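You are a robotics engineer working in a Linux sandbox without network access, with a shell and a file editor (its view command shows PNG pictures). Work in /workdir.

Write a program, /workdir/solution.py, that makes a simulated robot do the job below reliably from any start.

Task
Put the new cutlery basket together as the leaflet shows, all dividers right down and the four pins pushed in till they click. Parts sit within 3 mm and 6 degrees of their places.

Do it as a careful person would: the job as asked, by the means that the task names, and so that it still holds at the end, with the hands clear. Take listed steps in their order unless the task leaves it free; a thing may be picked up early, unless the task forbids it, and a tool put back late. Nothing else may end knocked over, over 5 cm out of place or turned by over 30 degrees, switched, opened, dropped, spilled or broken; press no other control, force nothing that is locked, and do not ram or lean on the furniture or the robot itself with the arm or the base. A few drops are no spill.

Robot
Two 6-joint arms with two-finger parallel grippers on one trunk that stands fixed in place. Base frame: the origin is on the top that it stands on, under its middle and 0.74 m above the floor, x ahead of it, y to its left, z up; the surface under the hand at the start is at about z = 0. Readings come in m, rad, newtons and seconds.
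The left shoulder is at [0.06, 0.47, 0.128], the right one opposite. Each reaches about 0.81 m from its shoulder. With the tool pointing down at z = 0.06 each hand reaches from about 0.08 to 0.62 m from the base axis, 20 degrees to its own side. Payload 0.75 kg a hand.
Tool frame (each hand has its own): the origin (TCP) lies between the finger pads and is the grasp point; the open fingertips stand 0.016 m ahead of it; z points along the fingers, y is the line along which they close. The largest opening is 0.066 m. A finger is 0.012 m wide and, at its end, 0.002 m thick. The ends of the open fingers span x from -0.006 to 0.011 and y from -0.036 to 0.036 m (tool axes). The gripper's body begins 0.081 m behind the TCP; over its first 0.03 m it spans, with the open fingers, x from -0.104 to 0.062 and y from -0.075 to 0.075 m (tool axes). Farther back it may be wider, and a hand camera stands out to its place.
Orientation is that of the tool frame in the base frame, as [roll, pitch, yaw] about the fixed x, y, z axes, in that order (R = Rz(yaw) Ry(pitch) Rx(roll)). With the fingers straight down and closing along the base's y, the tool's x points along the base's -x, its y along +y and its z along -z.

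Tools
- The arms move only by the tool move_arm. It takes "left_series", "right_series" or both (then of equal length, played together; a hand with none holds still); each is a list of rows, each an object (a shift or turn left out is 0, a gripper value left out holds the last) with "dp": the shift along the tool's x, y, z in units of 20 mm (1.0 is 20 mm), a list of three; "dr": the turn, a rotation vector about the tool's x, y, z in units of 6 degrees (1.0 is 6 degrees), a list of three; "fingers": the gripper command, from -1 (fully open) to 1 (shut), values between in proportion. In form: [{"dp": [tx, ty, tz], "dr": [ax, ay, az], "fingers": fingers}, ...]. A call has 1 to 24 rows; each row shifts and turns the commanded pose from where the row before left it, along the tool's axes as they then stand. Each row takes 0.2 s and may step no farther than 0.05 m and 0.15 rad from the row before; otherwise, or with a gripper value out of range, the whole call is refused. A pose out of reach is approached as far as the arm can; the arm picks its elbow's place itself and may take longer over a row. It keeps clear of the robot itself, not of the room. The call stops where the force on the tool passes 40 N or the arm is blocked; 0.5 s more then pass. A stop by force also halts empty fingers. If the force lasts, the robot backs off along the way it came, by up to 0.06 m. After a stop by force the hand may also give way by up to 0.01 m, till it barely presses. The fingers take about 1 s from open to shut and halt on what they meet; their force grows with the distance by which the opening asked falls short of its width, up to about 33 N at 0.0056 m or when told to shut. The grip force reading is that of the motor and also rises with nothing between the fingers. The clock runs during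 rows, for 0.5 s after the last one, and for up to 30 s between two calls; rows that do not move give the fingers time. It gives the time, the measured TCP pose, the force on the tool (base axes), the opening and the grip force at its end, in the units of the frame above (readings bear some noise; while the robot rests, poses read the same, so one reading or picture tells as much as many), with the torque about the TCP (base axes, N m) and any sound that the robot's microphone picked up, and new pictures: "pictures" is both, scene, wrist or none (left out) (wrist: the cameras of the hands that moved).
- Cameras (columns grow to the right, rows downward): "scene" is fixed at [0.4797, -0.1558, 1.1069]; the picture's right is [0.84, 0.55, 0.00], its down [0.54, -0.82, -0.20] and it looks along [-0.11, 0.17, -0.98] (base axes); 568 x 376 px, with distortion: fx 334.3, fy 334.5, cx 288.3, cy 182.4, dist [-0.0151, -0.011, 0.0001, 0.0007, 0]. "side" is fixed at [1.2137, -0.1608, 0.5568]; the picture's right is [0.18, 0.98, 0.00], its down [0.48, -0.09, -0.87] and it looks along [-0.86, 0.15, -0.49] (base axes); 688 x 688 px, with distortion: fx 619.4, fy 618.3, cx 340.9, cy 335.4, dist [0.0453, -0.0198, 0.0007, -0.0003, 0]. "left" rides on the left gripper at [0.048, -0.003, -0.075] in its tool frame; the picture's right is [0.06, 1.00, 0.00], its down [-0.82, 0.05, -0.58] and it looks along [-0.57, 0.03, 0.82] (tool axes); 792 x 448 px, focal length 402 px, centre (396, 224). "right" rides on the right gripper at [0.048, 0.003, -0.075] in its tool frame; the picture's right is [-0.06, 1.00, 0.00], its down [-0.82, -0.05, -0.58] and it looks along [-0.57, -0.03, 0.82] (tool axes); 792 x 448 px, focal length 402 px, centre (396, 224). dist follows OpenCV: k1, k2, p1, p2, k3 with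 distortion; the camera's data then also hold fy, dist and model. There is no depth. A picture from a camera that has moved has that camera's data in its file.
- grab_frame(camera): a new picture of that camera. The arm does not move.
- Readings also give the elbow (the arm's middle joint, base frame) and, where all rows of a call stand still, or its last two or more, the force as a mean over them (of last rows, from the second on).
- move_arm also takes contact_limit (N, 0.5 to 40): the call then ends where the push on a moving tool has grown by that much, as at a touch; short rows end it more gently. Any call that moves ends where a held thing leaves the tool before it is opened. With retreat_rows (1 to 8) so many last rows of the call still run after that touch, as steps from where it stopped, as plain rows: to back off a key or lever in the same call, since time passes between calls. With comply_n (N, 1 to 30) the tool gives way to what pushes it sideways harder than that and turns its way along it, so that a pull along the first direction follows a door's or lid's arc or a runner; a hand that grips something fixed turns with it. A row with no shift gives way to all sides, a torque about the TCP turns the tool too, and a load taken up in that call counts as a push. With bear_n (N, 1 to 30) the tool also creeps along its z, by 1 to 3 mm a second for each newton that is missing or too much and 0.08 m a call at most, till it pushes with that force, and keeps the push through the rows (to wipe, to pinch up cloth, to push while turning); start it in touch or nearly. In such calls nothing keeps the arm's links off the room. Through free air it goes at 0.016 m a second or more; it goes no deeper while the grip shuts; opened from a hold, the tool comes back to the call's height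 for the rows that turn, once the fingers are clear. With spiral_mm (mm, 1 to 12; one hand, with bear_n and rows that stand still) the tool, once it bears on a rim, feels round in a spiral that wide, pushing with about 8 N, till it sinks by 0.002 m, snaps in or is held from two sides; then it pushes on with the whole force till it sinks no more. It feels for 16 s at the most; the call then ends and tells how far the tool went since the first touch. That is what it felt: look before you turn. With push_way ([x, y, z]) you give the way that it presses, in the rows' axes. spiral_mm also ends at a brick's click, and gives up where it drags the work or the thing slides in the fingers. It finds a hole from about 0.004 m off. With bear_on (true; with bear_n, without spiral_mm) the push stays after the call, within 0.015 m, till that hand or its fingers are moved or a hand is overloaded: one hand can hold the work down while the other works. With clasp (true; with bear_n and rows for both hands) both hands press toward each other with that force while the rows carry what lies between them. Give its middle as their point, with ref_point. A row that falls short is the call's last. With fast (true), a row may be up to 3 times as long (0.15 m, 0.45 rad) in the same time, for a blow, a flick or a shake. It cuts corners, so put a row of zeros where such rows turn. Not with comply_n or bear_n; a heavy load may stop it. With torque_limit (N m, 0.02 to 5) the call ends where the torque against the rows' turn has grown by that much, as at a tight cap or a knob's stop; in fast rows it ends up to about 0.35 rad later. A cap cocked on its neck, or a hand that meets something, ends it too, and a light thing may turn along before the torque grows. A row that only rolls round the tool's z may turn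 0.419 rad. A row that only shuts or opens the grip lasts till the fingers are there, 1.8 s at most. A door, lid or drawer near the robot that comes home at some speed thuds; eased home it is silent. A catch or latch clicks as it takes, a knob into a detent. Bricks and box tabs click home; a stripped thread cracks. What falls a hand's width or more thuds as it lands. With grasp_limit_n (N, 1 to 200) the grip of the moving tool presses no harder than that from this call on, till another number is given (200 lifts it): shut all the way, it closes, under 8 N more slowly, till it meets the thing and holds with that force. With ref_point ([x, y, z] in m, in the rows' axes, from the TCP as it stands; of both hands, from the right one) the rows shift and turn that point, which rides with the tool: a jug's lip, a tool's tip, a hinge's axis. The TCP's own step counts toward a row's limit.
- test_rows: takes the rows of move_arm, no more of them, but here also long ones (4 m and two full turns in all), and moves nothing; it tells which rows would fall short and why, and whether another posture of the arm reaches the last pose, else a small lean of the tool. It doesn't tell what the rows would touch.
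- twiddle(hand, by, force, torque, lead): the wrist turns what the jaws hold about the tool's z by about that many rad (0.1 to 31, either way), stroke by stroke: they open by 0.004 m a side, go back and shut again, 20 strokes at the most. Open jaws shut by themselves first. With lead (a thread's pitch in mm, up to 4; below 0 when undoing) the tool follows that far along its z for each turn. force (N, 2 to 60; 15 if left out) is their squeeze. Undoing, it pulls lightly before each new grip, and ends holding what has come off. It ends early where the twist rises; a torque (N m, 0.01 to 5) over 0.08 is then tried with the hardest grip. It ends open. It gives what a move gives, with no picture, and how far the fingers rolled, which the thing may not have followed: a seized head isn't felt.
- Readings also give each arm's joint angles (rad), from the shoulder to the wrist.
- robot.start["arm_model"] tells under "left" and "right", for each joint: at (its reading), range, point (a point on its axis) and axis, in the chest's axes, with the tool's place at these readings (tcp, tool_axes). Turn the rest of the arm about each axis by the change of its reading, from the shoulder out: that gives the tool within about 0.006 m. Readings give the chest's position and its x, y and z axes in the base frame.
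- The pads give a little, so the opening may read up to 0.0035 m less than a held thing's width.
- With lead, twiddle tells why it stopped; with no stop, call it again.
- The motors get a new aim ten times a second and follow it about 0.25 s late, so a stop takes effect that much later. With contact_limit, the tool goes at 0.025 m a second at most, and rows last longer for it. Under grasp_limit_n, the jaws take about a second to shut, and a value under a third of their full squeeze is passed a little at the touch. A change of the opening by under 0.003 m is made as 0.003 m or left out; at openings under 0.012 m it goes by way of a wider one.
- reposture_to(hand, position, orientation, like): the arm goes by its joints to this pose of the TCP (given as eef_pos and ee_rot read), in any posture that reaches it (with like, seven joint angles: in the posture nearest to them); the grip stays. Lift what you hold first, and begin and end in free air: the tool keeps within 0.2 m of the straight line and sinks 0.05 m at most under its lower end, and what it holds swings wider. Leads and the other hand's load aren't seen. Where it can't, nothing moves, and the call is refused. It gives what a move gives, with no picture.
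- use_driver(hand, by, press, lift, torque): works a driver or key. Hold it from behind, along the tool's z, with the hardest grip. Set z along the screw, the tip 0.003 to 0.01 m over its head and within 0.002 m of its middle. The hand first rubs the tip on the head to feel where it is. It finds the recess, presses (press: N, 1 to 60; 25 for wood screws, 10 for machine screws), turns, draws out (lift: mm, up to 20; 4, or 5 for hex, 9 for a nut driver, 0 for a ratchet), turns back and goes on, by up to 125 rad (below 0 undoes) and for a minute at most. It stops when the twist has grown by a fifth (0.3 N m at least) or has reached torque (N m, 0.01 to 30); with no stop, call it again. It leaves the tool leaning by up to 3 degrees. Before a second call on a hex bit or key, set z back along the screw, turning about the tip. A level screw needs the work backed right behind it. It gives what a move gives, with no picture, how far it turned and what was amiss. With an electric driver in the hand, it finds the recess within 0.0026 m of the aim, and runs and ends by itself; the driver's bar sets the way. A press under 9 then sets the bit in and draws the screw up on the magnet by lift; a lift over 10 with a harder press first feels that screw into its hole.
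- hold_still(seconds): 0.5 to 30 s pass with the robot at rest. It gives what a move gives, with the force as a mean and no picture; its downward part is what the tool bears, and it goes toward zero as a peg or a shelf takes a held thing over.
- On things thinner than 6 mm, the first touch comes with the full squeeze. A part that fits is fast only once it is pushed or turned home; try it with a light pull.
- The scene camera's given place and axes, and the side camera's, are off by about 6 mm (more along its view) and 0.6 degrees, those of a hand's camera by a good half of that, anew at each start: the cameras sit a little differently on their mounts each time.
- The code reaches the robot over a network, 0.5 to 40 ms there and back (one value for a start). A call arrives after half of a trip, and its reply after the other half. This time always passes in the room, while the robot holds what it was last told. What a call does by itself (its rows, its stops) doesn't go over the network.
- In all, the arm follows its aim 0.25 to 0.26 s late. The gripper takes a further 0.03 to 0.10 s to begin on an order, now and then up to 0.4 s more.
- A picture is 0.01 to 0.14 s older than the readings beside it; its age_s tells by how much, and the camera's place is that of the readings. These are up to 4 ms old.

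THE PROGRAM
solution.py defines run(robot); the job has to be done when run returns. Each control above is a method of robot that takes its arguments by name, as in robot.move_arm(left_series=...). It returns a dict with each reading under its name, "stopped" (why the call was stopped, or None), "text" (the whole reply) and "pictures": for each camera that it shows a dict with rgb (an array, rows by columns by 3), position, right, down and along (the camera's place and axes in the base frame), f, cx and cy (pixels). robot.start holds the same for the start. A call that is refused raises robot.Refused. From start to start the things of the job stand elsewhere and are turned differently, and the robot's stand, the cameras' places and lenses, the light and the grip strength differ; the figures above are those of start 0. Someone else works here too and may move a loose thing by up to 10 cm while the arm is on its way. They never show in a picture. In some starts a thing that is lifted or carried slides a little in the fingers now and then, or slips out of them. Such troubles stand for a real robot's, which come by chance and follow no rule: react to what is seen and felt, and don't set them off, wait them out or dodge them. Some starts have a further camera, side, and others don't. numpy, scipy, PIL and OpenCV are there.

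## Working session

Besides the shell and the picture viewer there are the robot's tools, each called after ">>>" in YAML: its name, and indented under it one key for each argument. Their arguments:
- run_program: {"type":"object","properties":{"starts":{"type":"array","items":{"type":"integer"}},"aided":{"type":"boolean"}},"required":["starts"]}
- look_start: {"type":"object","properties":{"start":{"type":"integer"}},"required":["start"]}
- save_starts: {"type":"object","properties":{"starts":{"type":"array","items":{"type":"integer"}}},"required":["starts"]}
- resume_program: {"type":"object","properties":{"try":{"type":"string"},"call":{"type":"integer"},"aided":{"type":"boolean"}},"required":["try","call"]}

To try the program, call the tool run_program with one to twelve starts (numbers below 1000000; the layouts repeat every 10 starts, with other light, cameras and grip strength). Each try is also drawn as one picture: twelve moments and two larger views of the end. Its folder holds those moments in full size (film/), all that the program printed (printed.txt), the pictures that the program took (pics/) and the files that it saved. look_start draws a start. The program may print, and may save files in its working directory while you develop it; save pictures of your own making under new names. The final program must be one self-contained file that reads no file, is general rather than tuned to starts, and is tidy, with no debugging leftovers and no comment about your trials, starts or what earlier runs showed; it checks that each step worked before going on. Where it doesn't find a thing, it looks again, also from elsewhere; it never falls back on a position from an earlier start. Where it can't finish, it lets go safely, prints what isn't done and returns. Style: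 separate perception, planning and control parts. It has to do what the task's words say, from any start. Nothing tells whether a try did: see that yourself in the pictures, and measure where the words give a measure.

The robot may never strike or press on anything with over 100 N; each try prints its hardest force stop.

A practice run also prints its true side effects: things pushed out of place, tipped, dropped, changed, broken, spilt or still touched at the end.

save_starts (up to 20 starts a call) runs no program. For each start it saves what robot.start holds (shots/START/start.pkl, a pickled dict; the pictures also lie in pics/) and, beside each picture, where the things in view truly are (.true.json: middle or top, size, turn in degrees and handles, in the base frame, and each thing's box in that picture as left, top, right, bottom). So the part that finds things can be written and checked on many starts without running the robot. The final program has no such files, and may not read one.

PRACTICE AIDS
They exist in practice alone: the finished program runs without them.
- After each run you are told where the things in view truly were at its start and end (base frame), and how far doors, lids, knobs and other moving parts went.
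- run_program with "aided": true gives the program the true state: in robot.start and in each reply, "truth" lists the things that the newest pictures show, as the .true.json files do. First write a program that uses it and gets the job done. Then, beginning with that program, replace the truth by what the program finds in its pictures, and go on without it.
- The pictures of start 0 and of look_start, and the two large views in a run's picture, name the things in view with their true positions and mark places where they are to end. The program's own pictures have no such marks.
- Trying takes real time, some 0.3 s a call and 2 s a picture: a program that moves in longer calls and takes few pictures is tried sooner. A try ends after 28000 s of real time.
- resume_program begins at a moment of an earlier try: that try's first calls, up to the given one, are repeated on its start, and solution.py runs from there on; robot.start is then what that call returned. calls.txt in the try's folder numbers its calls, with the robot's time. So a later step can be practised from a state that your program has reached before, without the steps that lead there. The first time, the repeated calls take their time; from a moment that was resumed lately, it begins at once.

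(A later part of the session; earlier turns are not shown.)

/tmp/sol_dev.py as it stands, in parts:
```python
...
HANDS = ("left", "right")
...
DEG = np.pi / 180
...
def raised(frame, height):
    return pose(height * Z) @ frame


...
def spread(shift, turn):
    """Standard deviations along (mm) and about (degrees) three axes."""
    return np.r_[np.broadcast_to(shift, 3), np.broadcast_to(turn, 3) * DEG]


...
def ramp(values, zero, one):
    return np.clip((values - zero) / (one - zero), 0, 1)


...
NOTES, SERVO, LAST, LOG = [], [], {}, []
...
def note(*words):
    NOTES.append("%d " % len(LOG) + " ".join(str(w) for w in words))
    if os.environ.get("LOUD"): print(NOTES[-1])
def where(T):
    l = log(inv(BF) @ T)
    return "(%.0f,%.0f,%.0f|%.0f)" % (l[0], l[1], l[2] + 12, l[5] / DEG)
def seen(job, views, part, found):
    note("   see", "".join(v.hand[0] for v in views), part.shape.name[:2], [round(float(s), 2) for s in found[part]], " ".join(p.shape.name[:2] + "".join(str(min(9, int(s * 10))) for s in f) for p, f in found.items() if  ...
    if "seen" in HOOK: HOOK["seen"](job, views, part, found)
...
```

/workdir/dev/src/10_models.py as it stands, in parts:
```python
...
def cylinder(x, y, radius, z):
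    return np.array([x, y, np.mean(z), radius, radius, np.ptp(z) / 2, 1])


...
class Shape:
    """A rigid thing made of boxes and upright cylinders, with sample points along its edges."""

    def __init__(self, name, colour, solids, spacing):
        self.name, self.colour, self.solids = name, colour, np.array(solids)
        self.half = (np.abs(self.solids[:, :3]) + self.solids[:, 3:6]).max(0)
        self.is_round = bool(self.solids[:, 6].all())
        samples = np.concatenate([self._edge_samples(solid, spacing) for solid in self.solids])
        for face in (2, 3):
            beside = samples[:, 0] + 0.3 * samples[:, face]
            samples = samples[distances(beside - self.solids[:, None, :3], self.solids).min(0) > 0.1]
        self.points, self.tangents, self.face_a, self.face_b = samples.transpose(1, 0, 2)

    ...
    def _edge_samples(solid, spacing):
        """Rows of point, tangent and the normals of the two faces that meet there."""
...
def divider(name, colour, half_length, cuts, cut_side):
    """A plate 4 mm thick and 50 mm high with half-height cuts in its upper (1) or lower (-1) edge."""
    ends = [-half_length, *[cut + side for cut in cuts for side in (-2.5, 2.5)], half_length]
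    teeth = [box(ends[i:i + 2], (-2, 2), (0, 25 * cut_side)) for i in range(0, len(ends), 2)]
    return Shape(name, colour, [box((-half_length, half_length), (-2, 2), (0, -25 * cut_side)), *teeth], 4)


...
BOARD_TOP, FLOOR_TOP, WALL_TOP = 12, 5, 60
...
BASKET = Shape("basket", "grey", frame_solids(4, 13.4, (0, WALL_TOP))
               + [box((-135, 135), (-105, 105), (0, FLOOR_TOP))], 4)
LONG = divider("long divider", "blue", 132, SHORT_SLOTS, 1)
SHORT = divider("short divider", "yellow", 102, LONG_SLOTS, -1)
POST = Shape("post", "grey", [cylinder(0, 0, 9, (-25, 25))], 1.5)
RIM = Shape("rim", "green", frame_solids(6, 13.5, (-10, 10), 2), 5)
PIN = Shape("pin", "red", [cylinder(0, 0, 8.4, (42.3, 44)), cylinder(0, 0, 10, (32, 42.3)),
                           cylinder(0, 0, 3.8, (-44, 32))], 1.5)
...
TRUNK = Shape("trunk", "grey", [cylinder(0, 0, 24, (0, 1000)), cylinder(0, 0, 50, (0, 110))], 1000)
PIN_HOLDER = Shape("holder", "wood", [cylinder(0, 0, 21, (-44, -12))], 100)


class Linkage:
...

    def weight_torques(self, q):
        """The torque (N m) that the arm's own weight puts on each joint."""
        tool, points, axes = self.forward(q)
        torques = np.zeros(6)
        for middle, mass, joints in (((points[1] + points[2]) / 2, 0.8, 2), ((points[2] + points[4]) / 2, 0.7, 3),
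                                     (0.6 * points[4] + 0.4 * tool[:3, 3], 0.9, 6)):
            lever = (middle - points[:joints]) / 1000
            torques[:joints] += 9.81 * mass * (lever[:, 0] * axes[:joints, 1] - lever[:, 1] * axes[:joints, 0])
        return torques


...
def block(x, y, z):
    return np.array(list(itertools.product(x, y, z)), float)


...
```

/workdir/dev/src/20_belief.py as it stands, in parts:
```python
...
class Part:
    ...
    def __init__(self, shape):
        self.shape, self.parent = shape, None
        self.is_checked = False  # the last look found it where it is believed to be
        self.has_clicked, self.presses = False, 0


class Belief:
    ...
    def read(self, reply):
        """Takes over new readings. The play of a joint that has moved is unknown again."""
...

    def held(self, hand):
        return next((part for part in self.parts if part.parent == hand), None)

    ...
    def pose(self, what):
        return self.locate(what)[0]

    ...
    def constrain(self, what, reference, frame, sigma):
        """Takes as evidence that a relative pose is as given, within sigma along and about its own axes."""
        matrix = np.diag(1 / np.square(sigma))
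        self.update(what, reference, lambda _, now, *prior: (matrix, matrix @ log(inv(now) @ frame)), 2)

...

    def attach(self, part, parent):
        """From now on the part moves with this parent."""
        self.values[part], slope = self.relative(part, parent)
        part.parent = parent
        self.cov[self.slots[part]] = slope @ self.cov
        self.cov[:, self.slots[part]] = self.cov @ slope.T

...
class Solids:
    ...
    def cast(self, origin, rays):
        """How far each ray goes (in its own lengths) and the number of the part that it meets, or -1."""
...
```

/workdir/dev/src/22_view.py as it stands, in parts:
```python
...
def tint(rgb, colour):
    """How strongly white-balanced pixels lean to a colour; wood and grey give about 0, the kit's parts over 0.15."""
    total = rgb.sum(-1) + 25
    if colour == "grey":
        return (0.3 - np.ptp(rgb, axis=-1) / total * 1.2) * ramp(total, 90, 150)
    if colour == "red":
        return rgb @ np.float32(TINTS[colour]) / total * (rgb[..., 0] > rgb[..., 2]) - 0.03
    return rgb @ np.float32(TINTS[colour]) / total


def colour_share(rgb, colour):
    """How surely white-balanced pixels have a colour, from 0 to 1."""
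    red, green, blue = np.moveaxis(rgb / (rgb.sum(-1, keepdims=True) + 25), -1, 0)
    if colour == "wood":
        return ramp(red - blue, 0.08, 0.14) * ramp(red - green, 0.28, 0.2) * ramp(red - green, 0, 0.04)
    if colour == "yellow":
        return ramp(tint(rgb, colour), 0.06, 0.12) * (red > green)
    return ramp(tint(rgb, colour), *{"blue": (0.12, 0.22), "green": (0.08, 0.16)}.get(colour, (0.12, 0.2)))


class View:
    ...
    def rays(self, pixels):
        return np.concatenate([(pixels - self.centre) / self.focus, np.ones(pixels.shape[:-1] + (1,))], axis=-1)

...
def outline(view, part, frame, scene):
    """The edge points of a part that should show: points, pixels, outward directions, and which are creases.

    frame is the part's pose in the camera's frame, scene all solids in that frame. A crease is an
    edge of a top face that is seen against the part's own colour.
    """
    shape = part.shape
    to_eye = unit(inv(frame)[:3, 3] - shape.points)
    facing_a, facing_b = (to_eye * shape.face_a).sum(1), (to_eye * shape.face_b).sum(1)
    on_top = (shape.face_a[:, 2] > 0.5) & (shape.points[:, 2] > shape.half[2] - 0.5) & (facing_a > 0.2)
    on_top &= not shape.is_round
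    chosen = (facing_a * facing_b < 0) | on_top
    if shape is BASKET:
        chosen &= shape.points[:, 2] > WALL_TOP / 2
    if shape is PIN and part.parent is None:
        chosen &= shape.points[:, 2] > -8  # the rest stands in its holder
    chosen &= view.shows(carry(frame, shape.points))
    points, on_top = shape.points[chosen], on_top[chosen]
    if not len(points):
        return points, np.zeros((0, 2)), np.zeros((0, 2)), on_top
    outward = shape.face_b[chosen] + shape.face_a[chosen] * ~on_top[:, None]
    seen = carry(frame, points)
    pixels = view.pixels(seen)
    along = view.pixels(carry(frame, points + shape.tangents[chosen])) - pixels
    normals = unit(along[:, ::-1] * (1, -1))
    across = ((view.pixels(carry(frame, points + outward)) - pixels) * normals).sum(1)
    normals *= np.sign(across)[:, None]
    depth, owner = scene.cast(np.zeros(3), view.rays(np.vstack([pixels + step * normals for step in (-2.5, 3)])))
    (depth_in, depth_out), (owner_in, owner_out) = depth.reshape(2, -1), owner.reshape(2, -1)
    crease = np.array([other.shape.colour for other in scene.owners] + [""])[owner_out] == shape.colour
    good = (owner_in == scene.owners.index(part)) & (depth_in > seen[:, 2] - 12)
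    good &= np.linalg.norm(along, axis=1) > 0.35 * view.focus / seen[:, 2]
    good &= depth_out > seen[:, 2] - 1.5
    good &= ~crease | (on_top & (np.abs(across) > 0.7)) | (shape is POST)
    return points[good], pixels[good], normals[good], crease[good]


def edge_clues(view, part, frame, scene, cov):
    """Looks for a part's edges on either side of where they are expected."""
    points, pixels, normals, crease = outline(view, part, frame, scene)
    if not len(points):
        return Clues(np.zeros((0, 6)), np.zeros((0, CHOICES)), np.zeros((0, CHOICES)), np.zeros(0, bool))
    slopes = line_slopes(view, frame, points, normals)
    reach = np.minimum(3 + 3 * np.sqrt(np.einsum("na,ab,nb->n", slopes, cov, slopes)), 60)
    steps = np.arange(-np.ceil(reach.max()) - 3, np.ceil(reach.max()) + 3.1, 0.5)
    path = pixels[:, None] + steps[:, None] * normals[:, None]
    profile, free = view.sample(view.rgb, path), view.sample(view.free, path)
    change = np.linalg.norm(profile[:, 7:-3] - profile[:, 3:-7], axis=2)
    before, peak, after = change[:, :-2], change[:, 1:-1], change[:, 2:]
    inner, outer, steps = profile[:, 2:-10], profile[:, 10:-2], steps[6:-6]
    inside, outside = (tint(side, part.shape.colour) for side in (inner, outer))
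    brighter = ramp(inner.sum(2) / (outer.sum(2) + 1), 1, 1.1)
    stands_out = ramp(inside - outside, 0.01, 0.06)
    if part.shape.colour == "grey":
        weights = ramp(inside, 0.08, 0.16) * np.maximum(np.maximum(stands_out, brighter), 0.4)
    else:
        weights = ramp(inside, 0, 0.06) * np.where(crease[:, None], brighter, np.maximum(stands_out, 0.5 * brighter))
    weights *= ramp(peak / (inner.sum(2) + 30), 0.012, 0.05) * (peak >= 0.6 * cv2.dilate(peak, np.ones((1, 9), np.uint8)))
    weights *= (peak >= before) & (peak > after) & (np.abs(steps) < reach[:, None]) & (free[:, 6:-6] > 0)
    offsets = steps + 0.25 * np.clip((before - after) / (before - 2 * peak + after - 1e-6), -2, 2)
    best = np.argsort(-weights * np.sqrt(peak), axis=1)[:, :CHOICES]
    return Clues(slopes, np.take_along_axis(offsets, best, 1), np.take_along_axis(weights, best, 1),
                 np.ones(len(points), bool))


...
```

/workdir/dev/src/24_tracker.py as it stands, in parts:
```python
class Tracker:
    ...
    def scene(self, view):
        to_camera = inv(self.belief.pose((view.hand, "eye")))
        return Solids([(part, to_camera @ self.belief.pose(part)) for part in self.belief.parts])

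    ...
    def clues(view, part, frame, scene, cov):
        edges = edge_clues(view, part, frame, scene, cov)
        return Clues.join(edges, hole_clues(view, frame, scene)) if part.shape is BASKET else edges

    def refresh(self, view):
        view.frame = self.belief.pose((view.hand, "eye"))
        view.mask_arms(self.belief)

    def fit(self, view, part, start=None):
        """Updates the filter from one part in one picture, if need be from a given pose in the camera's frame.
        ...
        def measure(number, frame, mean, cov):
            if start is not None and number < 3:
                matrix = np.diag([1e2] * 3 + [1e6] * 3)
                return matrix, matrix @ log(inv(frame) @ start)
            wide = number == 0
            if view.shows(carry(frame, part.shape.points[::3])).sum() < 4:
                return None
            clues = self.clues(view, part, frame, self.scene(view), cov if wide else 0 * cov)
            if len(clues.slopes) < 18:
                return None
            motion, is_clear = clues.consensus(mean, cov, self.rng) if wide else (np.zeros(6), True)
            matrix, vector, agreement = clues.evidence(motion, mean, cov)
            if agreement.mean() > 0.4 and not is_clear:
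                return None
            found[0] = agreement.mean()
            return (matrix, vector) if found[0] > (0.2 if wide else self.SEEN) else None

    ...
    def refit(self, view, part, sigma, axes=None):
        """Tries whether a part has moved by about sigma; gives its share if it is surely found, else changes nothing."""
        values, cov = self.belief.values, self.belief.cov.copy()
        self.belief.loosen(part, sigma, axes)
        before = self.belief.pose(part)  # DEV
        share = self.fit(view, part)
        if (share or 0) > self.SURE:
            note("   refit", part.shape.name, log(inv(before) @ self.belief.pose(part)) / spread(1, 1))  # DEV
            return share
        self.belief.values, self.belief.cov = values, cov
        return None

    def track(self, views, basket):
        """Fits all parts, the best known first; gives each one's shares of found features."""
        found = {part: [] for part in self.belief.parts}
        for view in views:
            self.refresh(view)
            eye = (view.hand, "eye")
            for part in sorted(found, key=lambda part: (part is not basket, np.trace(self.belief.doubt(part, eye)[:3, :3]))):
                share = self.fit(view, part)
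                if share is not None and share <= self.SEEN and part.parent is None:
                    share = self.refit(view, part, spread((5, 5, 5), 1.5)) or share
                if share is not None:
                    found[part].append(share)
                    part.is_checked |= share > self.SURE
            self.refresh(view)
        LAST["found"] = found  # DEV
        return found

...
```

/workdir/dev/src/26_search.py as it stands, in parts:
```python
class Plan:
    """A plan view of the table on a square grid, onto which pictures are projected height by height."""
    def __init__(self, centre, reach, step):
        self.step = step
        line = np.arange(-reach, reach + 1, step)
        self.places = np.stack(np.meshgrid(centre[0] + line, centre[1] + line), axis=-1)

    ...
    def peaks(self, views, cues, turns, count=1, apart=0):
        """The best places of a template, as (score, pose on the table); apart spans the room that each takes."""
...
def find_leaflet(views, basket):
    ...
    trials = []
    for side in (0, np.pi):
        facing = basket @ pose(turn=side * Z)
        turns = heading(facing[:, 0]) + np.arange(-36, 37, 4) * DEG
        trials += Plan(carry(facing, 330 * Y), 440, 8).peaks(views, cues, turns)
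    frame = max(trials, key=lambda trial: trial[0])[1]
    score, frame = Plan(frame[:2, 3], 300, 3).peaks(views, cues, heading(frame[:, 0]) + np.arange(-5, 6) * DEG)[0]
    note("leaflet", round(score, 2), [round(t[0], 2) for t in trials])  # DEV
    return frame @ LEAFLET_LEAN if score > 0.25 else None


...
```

```bash
cd /workdir/dev && cat > ed.py <<'E'
def sub(f,a,b,n=1):
    p='/workdir/dev/src/'+f;s=open(p).read();assert s.count(a)==n or (n==0 and a in s),(f,a,s.count(a));open(p,'w').write(s.replace(a,b))
def between(f,a,z,b):
    """replace from a up to (not including) z"""
    p='/workdir/dev/src/'+f;s=open(p).read();assert s.count(a)==1,(f,a,s.count(a));i=s.index(a);j=s.index(z,i+1) if z else len(s);open(p,'w').write(s[:i]+b+s[j:])
E
python3 - <<'E'
from ed import *
# ---- models
sub('10_models.py','def __init__(self, name, colour, solids, spacing):','def __init__(self, name, colour, solids, spacing, bore=0):')
sub('10_models.py','''        self.points, self.tangents, self.face_a''','''        if bore:
            mouths = self._edge_samples(cylinder(0, 0, bore, (-self.half[2], self.half[2])), spacing)
            samples = np.concatenate([samples, mouths[mouths[:, 2, 2] != 0] * np.array([1, 1, 1, -1])[:, None]])
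        self.points, self.tangents, self.face_a''')
sub('10_models.py','*teeth], 4)','*teeth], 2.5)')
sub('10_models.py','''POST = Shape("post", "grey", [cylinder(0, 0, 9, (-25, 25))], 1.5)''','''POST = Shape("post", "white", [cylinder(0, 0, 9, (-25, 25))], 1.5, bore=4.6)''')
sub('10_models.py','''PIN_HOLDER = Shape("holder", "wood", [cylinder(0, 0, 21, (-44, -12))], 100)
''','''HOLDERS = {PIN: Shape("block", "wood", [cylinder(0, 0, 21, (-44, -12))], 100),
           POST: Shape("peg", "wood", [cylinder(0, 0, 5, (-25, -9))], 100)}
''')
sub('10_models.py','''    def weight_torques(self, q):''','''    def extension(self, q):
        """How far the wrist stands out from the waist's axis."""
        return self.UPPER * np.sin(q[1]) + self.CRANK * np.cos(q[1]) + self.FORE * np.sin(q[1] + q[2])

    def weight_torques(self, q):''')
# ---- belief
sub('20_belief.py','''        self.has_clicked, self.presses = False, 0
''','''        self.hold = None  # the planned pose of the tool in its frame, while it is held
        self.has_clicked, self.presses = False, 0
''')
sub('20_belief.py','''    def held(self, hand):''','''    def is_upright(self, part):
        return self.pose(part)[2, 2] > np.cos(30 * DEG)

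    def held(self, hand):''')
sub('20_belief.py','''    def attach(self, part, parent):''','''    def loosen_joints(self, hand):
        """Allows that an arm's joints are farther off than usual, for as long as they stand still."""
        slot = self.slots[hand, "play"]
        self.cov[slot, slot] += np.diag(np.square(8 * self.PLAY))

    def square(self, part):
        """Takes as evidence that a held part lies flat against both finger pads."""
        self.constrain(part.parent, part, part.hold, spread((1e3, 0.4, 1e3), (0.5, 1e3, 0.4)))

    def save(self):
        return self.values, self.cov.copy()

    def restore(self, state):
        self.values, self.cov = state[0], state[1].copy()

    def attach(self, part, parent):''')
# ---- view
sub('22_view.py','''    if colour == "grey":
        return (0.3''','''    if colour in ("grey", "white"):
        return (0.3''')
sub('22_view.py','''    if colour == "yellow":
''','''    if colour == "white":
        return ramp(rgb.min(-1) / np.percentile(rgb.min(-1), 99), 0.3, 0.9)
    if colour == "yellow":
''')
between('22_view.py','''    on_top = (shape.face_a''','''    chosen &= view.shows''','''    on_top = (shape.face_a[:, 2] * shape.points[:, 2] > shape.half[2] - 0.5) & (facing_a > 0.2) & (shape is not PIN)
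    chosen = (facing_a * facing_b < 0) | on_top
    if shape is BASKET:
        chosen &= shape.points[:, 2] > WALL_TOP / 2
    if shape is PIN and part.parent is None:
        chosen &= shape.points[:, 2] > -8  # the rest stands in its holder
    if shape in (LONG, SHORT) and isinstance(part.parent, Part):
        chosen &= np.abs(shape.points[:, 0]) < shape.half[0] - 7  # the ends stand in the guides
''')
between('22_view.py','''    depth, owner = scene.cast(np.zeros(3), view.rays(np.vstack''','''    return points[good]''','''    probes = view.rays(np.vstack([pixels + step * normals for step in (-2.5, 0.5, 3)]))
    (_, depth_edge, depth_out), (owner_in, _, owner_out) = (found.reshape(3, -1) for found in scene.cast(np.zeros(3), probes))
    own = scene.owners.index(part)
    crease = np.array([other.shape.colour for other in scene.owners] + [""])[owner_out] == shape.colour
    good = (owner_in == own) & (np.linalg.norm(along, axis=1) > 0.35 * view.focus / seen[:, 2])
    good &= (depth_edge > seen[:, 2] - 2) & ((depth_out > seen[:, 2] - 1.5) | (on_top & (owner_out == own)))
    good &= ~crease | (on_top & (np.abs(across) > 0.7))
''')
sub('22_view.py','''    if part.shape.colour == "grey":
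        weights''','''    if part.shape.colour == "white":
        weights = ramp(inside, 0.08, 0.16)
    elif part.shape.colour == "grey":
        weights''')
# ---- tracker
sub('24_tracker.py','if len(clues.slopes) < 18:','if len(clues.slopes) < (12 if part.parent == view.hand else 18):')
sub('24_tracker.py','''        values, cov = self.belief.values, self.belief.cov.copy()
''','''        state = self.belief.save()
''')
sub('24_tracker.py','''        self.belief.values, self.belief.cov = values, cov
''','''        self.belief.restore(state)
''')
between('24_tracker.py','''    def track(self, views, basket):''','''        LAST["found"]''','''    def fit_all(self, view, basket):
        """Fits the basket, then the best known parts first; gives their shares and the mean for those not held."""
        def doubt(part):
            return part is not basket, np.trace(self.belief.doubt(part, (view.hand, "eye"))[:3, :3])

        shares = {part: self.fit(view, part) for part in sorted(self.belief.parts, key=doubt)}
        shares = {part: share for part, share in shares.items() if share is not None}
        landmarks = [share for part, share in shares.items() if part.parent not in HANDS]
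        return shares, np.mean(landmarks) if len(landmarks) > 1 else 1

    def track(self, views, basket):
        """Gives each part's shares of found features. Where most parts seem to have moved, the camera is doubted."""
        found = {part: [] for part in self.belief.parts}
        for view in views:
            self.refresh(view)
            before = self.belief.save()
            shares, support = self.fit_all(view, basket)
            if support < self.SEEN:
                after = self.belief.save()
                self.belief.restore(before)
                self.belief.loosen_joints(view.hand)
                others, support = self.fit_all(view, basket)
                note("   camera doubted", view.hand, round(support, 2))  # DEV
                if support > self.SURE:
                    shares = others
                else:
                    self.belief.restore(after)
            for part, share in shares.items():
                if share <= self.SEEN and part.parent is None:
                    share = self.refit(view, part, spread(5, 1.5)) or share
                found[part].append(share)
                part.is_checked |= share > self.SURE
            self.refresh(view)
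''')
# ---- search
sub('26_search.py','if score > 0.25 else None','if score > 0.55 else None')
open('src/26_search.py','a').write('''

def find_lying(shape, view, centre):
    """Likely poses of a post or a pin that lies on its side near a point, the likeliest first."""
    axis = np.linspace(-0.85, 0.85, 7) * shape.half[2]
    if shape is PIN:
        rest = pose(7.2 * Z, 85 * DEG * Y)
        template = [(block(axis, [0], [6]), 0.6), (block([38], (-7, 7), [10]), 0.4), (block(axis[:5], (-9, 9), [6]), -0.6)]
    else:
        rest = pose(9 * Z, 90 * DEG * Y)
        template = [(block(axis, (-5, 0, 5), [11]), 1), (block(axis, (-14, 14), [9]), -0.7),
                    (block((-32, 32), (-5, 5), [9]), -0.3)]
    maps = [colour_share(view.rgb, shape.colour)]
    cues = [(maps, points + BOARD_TOP * Z, weight) for points, weight in template]
    found = Plan(centre, 200, 2).peaks([view], cues, np.arange(0, 360, 5) * DEG, 4, 20)
    note("lying", shape.name, [(round(s, 2), where(f)) for s, f in found if s > 0.2])  # DEV
    return [raised(frame, BOARD_TOP) @ rest for score, frame in found if score > 0.2]
''')
E
grep -n "leave_out\|fixtures\|leaflet_margin\|PIN_HOLDER" src/*.py | cut -c1-150
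```

```text
src/30_plan.py:94:    def __init__(self, belief, fixtures, leaflet_margin, hand, gap=None, leave_out=None, other_arm=None):
src/30_plan.py:96:        parts = [part for part in belief.parts if part.parent != hand and part is not leave_out]
src/30_plan.py:97:        self.solids = Solids(fixtures + [(part, belief.pose(part)) for part in parts]
src/30_plan.py:98:                             + [(Part(PIN_HOLDER), belief.pose(part)) for part in belief.parts
src/30_plan.py:101:        self.margins = leaflet_margin * is_leaflet[:, None]
src/30_plan.py:104:        if load is not None and load is not leave_out:
src/30_plan.py:180:        self.fixtures, self.leaflet_margin = [(Part(TRUNK), np.eye(4))], 14
src/30_plan.py:184:            self.fixtures = self.fixtures[:1] + [(Part(LEAFLET), frame)]
src/30_plan.py:207:        for _, leaflet in self.fixtures[1:]:
src/30_plan.py:215:        solids = Solids(self.fixtures + [(other, self.belief.pose(other)) for other in self.belief.parts if other is not part])
src/30_plan.py:219:        return Room(self.belief, self.fixtures, self.leaflet_margin, hand, **options)
src/30_plan.py:240:        room = self.room(hand, gap=handling.width + 12, leave_out=part)
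src/30_plan.py:246:        room = self.room(hand, gap=handling.opening, leave_out=part)
src/30_plan.py:279:            room = self.room(hand, gap=0, leave_out=part)
src/50_job.py:305:                self.planner.leaflet_margin += 6 * isinstance(trouble, Brushed)
```

```bash
cd /workdir && wc -l dev/src/*.py && cat dev/ed.py
```

```text
    85 dev/src/00_head.py
    65 dev/src/05_dev.py
   171 dev/src/10_models.py
   222 dev/src/20_belief.py
   294 dev/src/22_view.py
   125 dev/src/24_tracker.py
   155 dev/src/26_search.py
   321 dev/src/30_plan.py
   186 dev/src/40_control.py
   135 dev/src/45_scout.py
   342 dev/src/50_job.py
  2101 total
def sub(f,a,b,n=1):
    p='/workdir/dev/src/'+f;s=open(p).read();assert s.count(a)==n or (n==0 and a in s),(f,a,s.count(a));open(p,'w').write(s.replace(a,b))
def between(f,a,z,b):
    """replace from a up to (not including) z"""
    p='/workdir/dev/src/'+f;s=open(p).read();assert s.count(a)==1,(f,a,s.count(a));i=s.index(a);j=s.index(z,i+1) if z else len(s);open(p,'w').write(s[:i]+b+s[j:])
```

```bash
cd /workdir/dev/src && cat 00_head.py 05_dev.py 10_models.py
```

```text
"""Puts the cutlery basket together: long dividers, short dividers, corner posts, rim, locking pins.

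Lengths are in mm and angles in rad; poses are 4 x 4 matrices in the robot's base frame.
The file has five parts: models, perception, planning, control and the job itself.
"""
import collections
import contextlib
import itertools

import cv2
import numpy as np
from scipy.spatial import cKDTree
from scipy.spatial.distance import cdist
from scipy.spatial.transform import Rotation

HANDS = ("left", "right")
OTHER = {"left": "right", "right": "left"}
DEG = np.pi / 180
X, Y, Z = np.eye(3)


class Trouble(Exception):
    """A step could not be done."""


class Brushed(Trouble):
    """An arm's links have touched something."""


def rot(turn):
    return cv2.Rodrigues(np.asarray(turn, float))[0]


def pose(shift=(0, 0, 0), turn=(0, 0, 0)):
    """A pose from a shift and a rotation vector or matrix."""
    out = np.eye(4)
    out[:3, :3] = turn if np.ndim(turn) == 2 else rot(turn)
    out[:3, 3] = shift
    return out


def log(frame):
    """The shift and the rotation vector of a pose."""
    return np.r_[frame[:3, 3], Rotation.from_matrix(frame[:3, :3]).as_rotvec()]


def inv(frame):
    return pose(-frame[:3, 3] @ frame[:3, :3], frame[:3, :3].T)


def carry(frame, points):
    return np.asarray(points, float) @ frame[:3, :3].T + frame[:3, 3]


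def raised(frame, height):
    return pose(height * Z) @ frame


def adjoint(frame):
    """Maps a small motion (shift, turn) in a frame's own axes to its parent's."""
    out = np.zeros((6, 6))
    out[:3, :3] = out[3:, 3:] = frame[:3, :3]
    out[:3, 3:] = np.cross(frame[:3, 3], frame[:3, :3].T).T
    return out


def spread(shift, turn):
    """Standard deviations along (mm) and about (degrees) three axes."""
    return np.r_[np.broadcast_to(shift, 3), np.broadcast_to(turn, 3) * DEG]


def unit(vectors):
    return vectors / (np.linalg.norm(vectors, axis=-1, keepdims=True) + 1e-12)


def ramp(values, zero, one):
    return np.clip((values - zero) / (one - zero), 0, 1)


def heading(vector):
    return np.arctan2(vector[1], vector[0])


def wrap(angle):
    return (angle + np.pi) % (2 * np.pi) - np.pi
import pickle, os, sys, time, traceback, io
np.set_printoptions(precision=1, suppress=True, linewidth=200)
BF = pose((350, -46, 12), 135 * DEG * Z)
NOTES, SERVO, LAST, LOG = [], [], {}, []
RESUME = STOP = None
HOOK = {}
T0 = time.time()
def note(*words):
    NOTES.append("%d " % len(LOG) + " ".join(str(w) for w in words))
    if os.environ.get("LOUD"): print(NOTES[-1])
def where(T):
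    l = log(inv(BF) @ T)
    return "(%.0f,%.0f,%.0f|%.0f)" % (l[0], l[1], l[2] + 12, l[5] / DEG)
def seen(job, views, part, found):
    note("   see", "".join(v.hand[0] for v in views), part.shape.name[:2], [round(float(s), 2) for s in found[part]], " ".join(p.shape.name[:2] + "".join(str(min(9, int(s * 10))) for s in f) for p, f in found.items() if f and p is not part))
    if "seen" in HOOK: HOOK["seen"](job, views, part, found)
class Logged:
    def __init__(self, robot):
        self._r, self.start, self.Refused = robot, robot.start, robot.Refused
    def __getattr__(self, name):
        def call(**kw):
            r = getattr(self._r, name)(**kw)
            s = dict(r)
            if r.get("pictures"): s["pictures"] = {c: {k: v for k, v in p.items() if k != "rgb"} for c, p in r["pictures"].items()}
            LOG.append((name, kw, s)); LAST.update(s)
            ex = [l for l in r.get("text", "").split("\n") if l and not l.startswith(("t:", "left_", "right_", "chest", "left joints", "right joints", "hardest press"))]
            if ex and name != "grab_frame": note("!!", ex)
            return r
        return call
def dumps(job):
    G = globals()
    names = {id(v): k for k, v in G.items() if isinstance(v, Shape) or (isinstance(v, type) and v.__module__ == Part.__module__)}
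    names.update({id(h): "STEPS[%d]" % k for k, h in enumerate(STEPS)}); names[id(job.scout.robot)] = "robot"
    class P(pickle.Pickler):
        def persistent_id(self, o): return names.get(id(o))
    f = io.BytesIO(); P(f).dump(job); return f.getvalue()
def loads(data, robot):
    class U(pickle.Unpickler):
        def persistent_load(self, n): return robot if n == "robot" else eval(n, globals())
    return U(io.BytesIO(data)).load()
CHECK = {}
class Stop(BaseException): pass
def checkpoint(job, handling):
    n = len(LOG) + (RESUME[1] if RESUME else 0)
    if n in CHECK: return
    CHECK[n] = (len(LOG), dumps(job)); note("CHECKPOINT", n, "%.0fs" % (time.time() - T0))
    if STOP and STOP(job, handling): raise Stop()
def dev_run(robot):
    robot = Logged(robot)
    start = dict(robot.start); job = None
    try:
        if RESUME:
            job = loads(pickle.load(open("/workdir/runs/%s/log.pkl" % RESUME[0], "rb"))["check"][RESUME[1]][1], robot)
        else:
            job = Job(robot)
        job.work()
    except Stop:
        note("stop")
    except BaseException:
        note(traceback.format_exc()[-1200:])
    if not os.environ.get("REPLAY"):
        pickle.dump(dict(start=start, log=LOG, servo=SERVO, check=CHECK, resume=RESUME), open("log.pkl", "wb"))
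        open("notes.txt", "w").write("\n".join(NOTES) + "\n")
        print(NOTES[-1][-600:], "\n%d calls %d pictures %.0f s" % (len(LOG), sum(n == "grab_frame" for n, _, _ in LOG), time.time() - T0))
    return job
# ======================================================================================
# Models: the parts of the kit and the robot's arms
# ======================================================================================

def box(x, y, z):
    """A solid from three (low, high) spans: middle, half sizes and a flag for round."""
    spans = np.array([x, y, z], float)
    return np.r_[spans.mean(1), np.ptp(spans, axis=1) / 2, 0]


def cylinder(x, y, radius, z):
    return np.array([x, y, np.mean(z), radius, radius, np.ptp(z) / 2, 1])


def distances(local, solids):
    """Signed distances of points (solid, point, xyz), each in its solid's own frame."""
    half, is_round = solids[:, None, 3:6], solids[:, None, 6] > 0
    over = np.abs(local) - half
    over[..., 0] = np.where(is_round, np.hypot(local[..., 0], local[..., 1]) - half[..., 0], over[..., 0])
    over[..., 1] = np.where(is_round, -1e3, over[..., 1])
    return np.linalg.norm(np.maximum(over, 0), axis=-1) + np.minimum(over.max(-1), 0)


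class Shape:
    """A rigid thing made of boxes and upright cylinders, with sample points along its edges."""

    def __init__(self, name, colour, solids, spacing, bore=0):
        self.name, self.colour, self.solids = name, colour, np.array(solids)
        self.half = (np.abs(self.solids[:, :3]) + self.solids[:, 3:6]).max(0)
        self.is_round = bool(self.solids[:, 6].all())
        samples = np.concatenate([self._edge_samples(solid, spacing) for solid in self.solids])
        for face in (2, 3):
            beside = samples[:, 0] + 0.3 * samples[:, face]
            samples = samples[distances(beside - self.solids[:, None, :3], self.solids).min(0) > 0.1]
        if bore:
            mouths = self._edge_samples(cylinder(0, 0, bore, (-self.half[2], self.half[2])), spacing)
            samples = np.concatenate([samples, mouths[mouths[:, 2, 2] != 0] * np.array([1, 1, 1, -1])[:, None]])
        self.points, self.tangents, self.face_a, self.face_b = samples.transpose(1, 0, 2)

    @staticmethod
    def _edge_samples(solid, spacing):
        """Rows of point, tangent and the normals of the two faces that meet there."""
        if solid[6]:
            angles = np.arange(40) * np.pi / 20
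            corners = np.c_[np.cos(angles), np.sin(angles), 0 * angles] * solid[3] * 1.001
        else:
            corners = np.array([[1, 1, 0], [-1, 1, 0], [-1, -1, 0], [1, -1, 0]]) * solid[3:6]
        sides = np.roll(corners, -1, axis=0) - corners
        normals = unit(np.cross(sides, Z))
        up = solid[5] * Z
        rows = []
        for k, corner in enumerate(corners + solid[:3]):
            for start, span, face_a, face_b in ((corner + up, sides[k], Z, normals[k]),
                                                (corner - up, sides[k], -Z, normals[k]),
                                                (corner - up, 2 * up, normals[k - 1], normals[k])):
                count = max(1, round(np.linalg.norm(span) / (spacing if face_a[2] else min(spacing, 2.5))))
                rows += [(start + span * (i + 0.5) / count, unit(span), face_a, face_b) for i in range(count)]
        return np.array(rows)


def divider(name, colour, half_length, cuts, cut_side):
    """A plate 4 mm thick and 50 mm high with half-height cuts in its upper (1) or lower (-1) edge."""
    ends = [-half_length, *[cut + side for cut in cuts for side in (-2.5, 2.5)], half_length]
    teeth = [box(ends[i:i + 2], (-2, 2), (0, 25 * cut_side)) for i in range(0, len(ends), 2)]
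    return Shape(name, colour, [box((-half_length, half_length), (-2, 2), (0, -25 * cut_side)), *teeth], 2.5)


def frame_solids(thickness, radius, z, lift=0):
    """Four straight sides joined by four round corners, as the basket and its rim have."""
    x, y, t = *CORNERS[0], thickness / 2
    return ([box((-x, x), (s * y - t, s * y + t), (z[0] + lift, z[1])) for s in (-1, 1)]
            + [box((s * x - t, s * x + t), (-y, y), (z[0] + lift, z[1])) for s in (-1, 1)]
            + [cylinder(*corner, radius, z) for corner in CORNERS])


# The basket's own frame lies under its middle, with x along its long sides.
CORNERS = np.array([(135, 105), (-135, 105), (-135, -105), (135, -105)], float)
LONG_SLOTS, SHORT_SLOTS = (-51.5, 0, 51.5), (-66.5, 0, 66.5)
BOARD_TOP, FLOOR_TOP, WALL_TOP = 12, 5, 60
HOLE_PITCH = np.array([11.9, 11.85])
FLOOR_HOLES = np.array([(*(HOLE_PITCH * (i, j + 0.5)), FLOOR_TOP) for i in range(-10, 11) for j in range(-8, 8)])

BASKET = Shape("basket", "grey", frame_solids(4, 13.4, (0, WALL_TOP))
               + [box((-135, 135), (-105, 105), (0, FLOOR_TOP))], 4)
LONG = divider("long divider", "blue", 132, SHORT_SLOTS, 1)
SHORT = divider("short divider", "yellow", 102, LONG_SLOTS, -1)
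POST = Shape("post", "white", [cylinder(0, 0, 9, (-25, 25))], 1.5, bore=4.6)
RIM = Shape("rim", "green", frame_solids(6, 13.5, (-10, 10), 2), 5)
PIN = Shape("pin", "red", [cylinder(0, 0, 8.4, (42.3, 44)), cylinder(0, 0, 10, (32, 42.3)),
                           cylinder(0, 0, 3.8, (-44, 32))], 1.5)

# Things to keep clear of. The leaflet leans back from its lower edge, which lies along its x.
LEAFLET = Shape("leaflet", "grey", [box((-210, 210), (-2, 2), (0, 305))], 100)
LEAFLET_LEAN = pose(turn=-29.5 * DEG * X)
TRUNK = Shape("trunk", "grey", [cylinder(0, 0, 24, (0, 1000)), cylinder(0, 0, 50, (0, 110))], 1000)
HOLDERS = {PIN: Shape("block", "wood", [cylinder(0, 0, 21, (-44, -12))], 100),
           POST: Shape("peg", "wood", [cylinder(0, 0, 5, (-25, -9))], 100)}


class Linkage:
    """The six joints of one arm: waist, shoulder, elbow, forearm roll, wrist pitch, wrist roll."""
    JOINTS = [0, 1, 3, 4, 5, 6]
    CRANK, UPPER, FORE, HAND = 59.6, 300, 300, 199.8

    def __init__(self, start, hand):
        model = start["arm_model"][hand]
        self.sense = np.sign(model["axis"][0][2])
        self.shoulder = 1000 * (np.array(start["chest position"]) + model["point"][1])
        self.limits = np.array(model["range"])[self.JOINTS]
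        self.axes = [self.sense * Z, Y, Y, self.sense * Z, Y, self.sense * Z]
        self.links = np.array([0 * Z, (self.CRANK, 0, self.UPPER), 0 * Z, self.FORE * Z, 0 * Z, self.HAND * Z])

    def forward(self, q):
        """The tool's pose, and a point and the axis of each joint."""
        turn, place, points, axes = np.eye(3), self.shoulder, [], []
        for angle, axis, link in zip(q, self.axes, self.links):
            points.append(place)
            axes.append(turn @ axis)
            turn = turn @ rot(angle * axis)
            place = place + turn @ link
        return pose(place, turn), np.array(points), np.array(axes)

    def jacobian(self, q, about):
        """How each joint shifts and turns a point that rides with the tool."""
        _, points, axes = self.forward(q)
        return np.vstack([np.cross(axes, about - points).T, axes.T])

    def inverse(self, tool):
        """The joint angles for a pose of the tool, elbow up, or None if it is out of reach."""
        wrist = tool[:3, 3] - self.HAND * tool[:3, 2] - self.shoulder
        upper, crank = np.hypot(self.CRANK, self.UPPER), np.arctan2(self.CRANK, self.UPPER)
        cosine = (wrist @ wrist - upper ** 2 - self.FORE ** 2) / (2 * upper * self.FORE)
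        if abs(cosine) >= 1:
            return None
        bend, waist = np.arccos(cosine), heading(wrist)
        shoulder = (np.arctan2(np.hypot(*wrist[:2]), wrist[2]) - crank
                    - np.arctan2(self.FORE * np.sin(bend), upper + self.FORE * cosine))
        rest = (rot(waist * Z) @ rot((shoulder + bend + crank) * Y)).T @ tool[:3, :3]
        roll, pitch, spin = heading(rest[:2, 2]), np.arccos(np.clip(rest[2, 2], -1, 1)), heading(rest[2] * (-1, 1, 0))
        return np.array([waist * self.sense, shoulder, bend + crank, roll * self.sense, pitch, spin * self.sense])

    def extension(self, q):
        """How far the wrist stands out from the waist's axis."""
        return self.UPPER * np.sin(q[1]) + self.CRANK * np.cos(q[1]) + self.FORE * np.sin(q[1] + q[2])

    def weight_torques(self, q):
        """The torque (N m) that the arm's own weight puts on each joint."""
        tool, points, axes = self.forward(q)
        torques = np.zeros(6)
        for middle, mass, joints in (((points[1] + points[2]) / 2, 0.8, 2), ((points[2] + points[4]) / 2, 0.7, 3),
                                     (0.6 * points[4] + 0.4 * tool[:3, 3], 0.9, 6)):
            lever = (middle - points[:joints]) / 1000
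            torques[:joints] += 9.81 * mass * (lever[:, 0] * axes[:joints, 1] - lever[:, 1] * axes[:joints, 0])
        return torques


FINGERTIP, FINGER_WIDTH = 16, 12


def block(x, y, z):
    return np.array(list(itertools.product(x, y, z)), float)


def finger_hulls(gap):
    """Corner points of the convex pieces of both fingers, in the tool's frame."""
    blade = np.vstack([block((-4.5, 6), (-0.3, 2), [17.5]), block((-20, 26), (-0.3, 43), [-81])])
    root = block((-25, 31), (5, 50), (-81, -51))
    return [(piece + Y * gap / 2) * (1, side, 1) for side in (-1, 1) for piece in (blade, root)]


GRIPPER_HULLS = [block((-30, 30), (-78, 78), (-78, -125)), block((-104, 62), (-28, 28), (-72, -135))]
```

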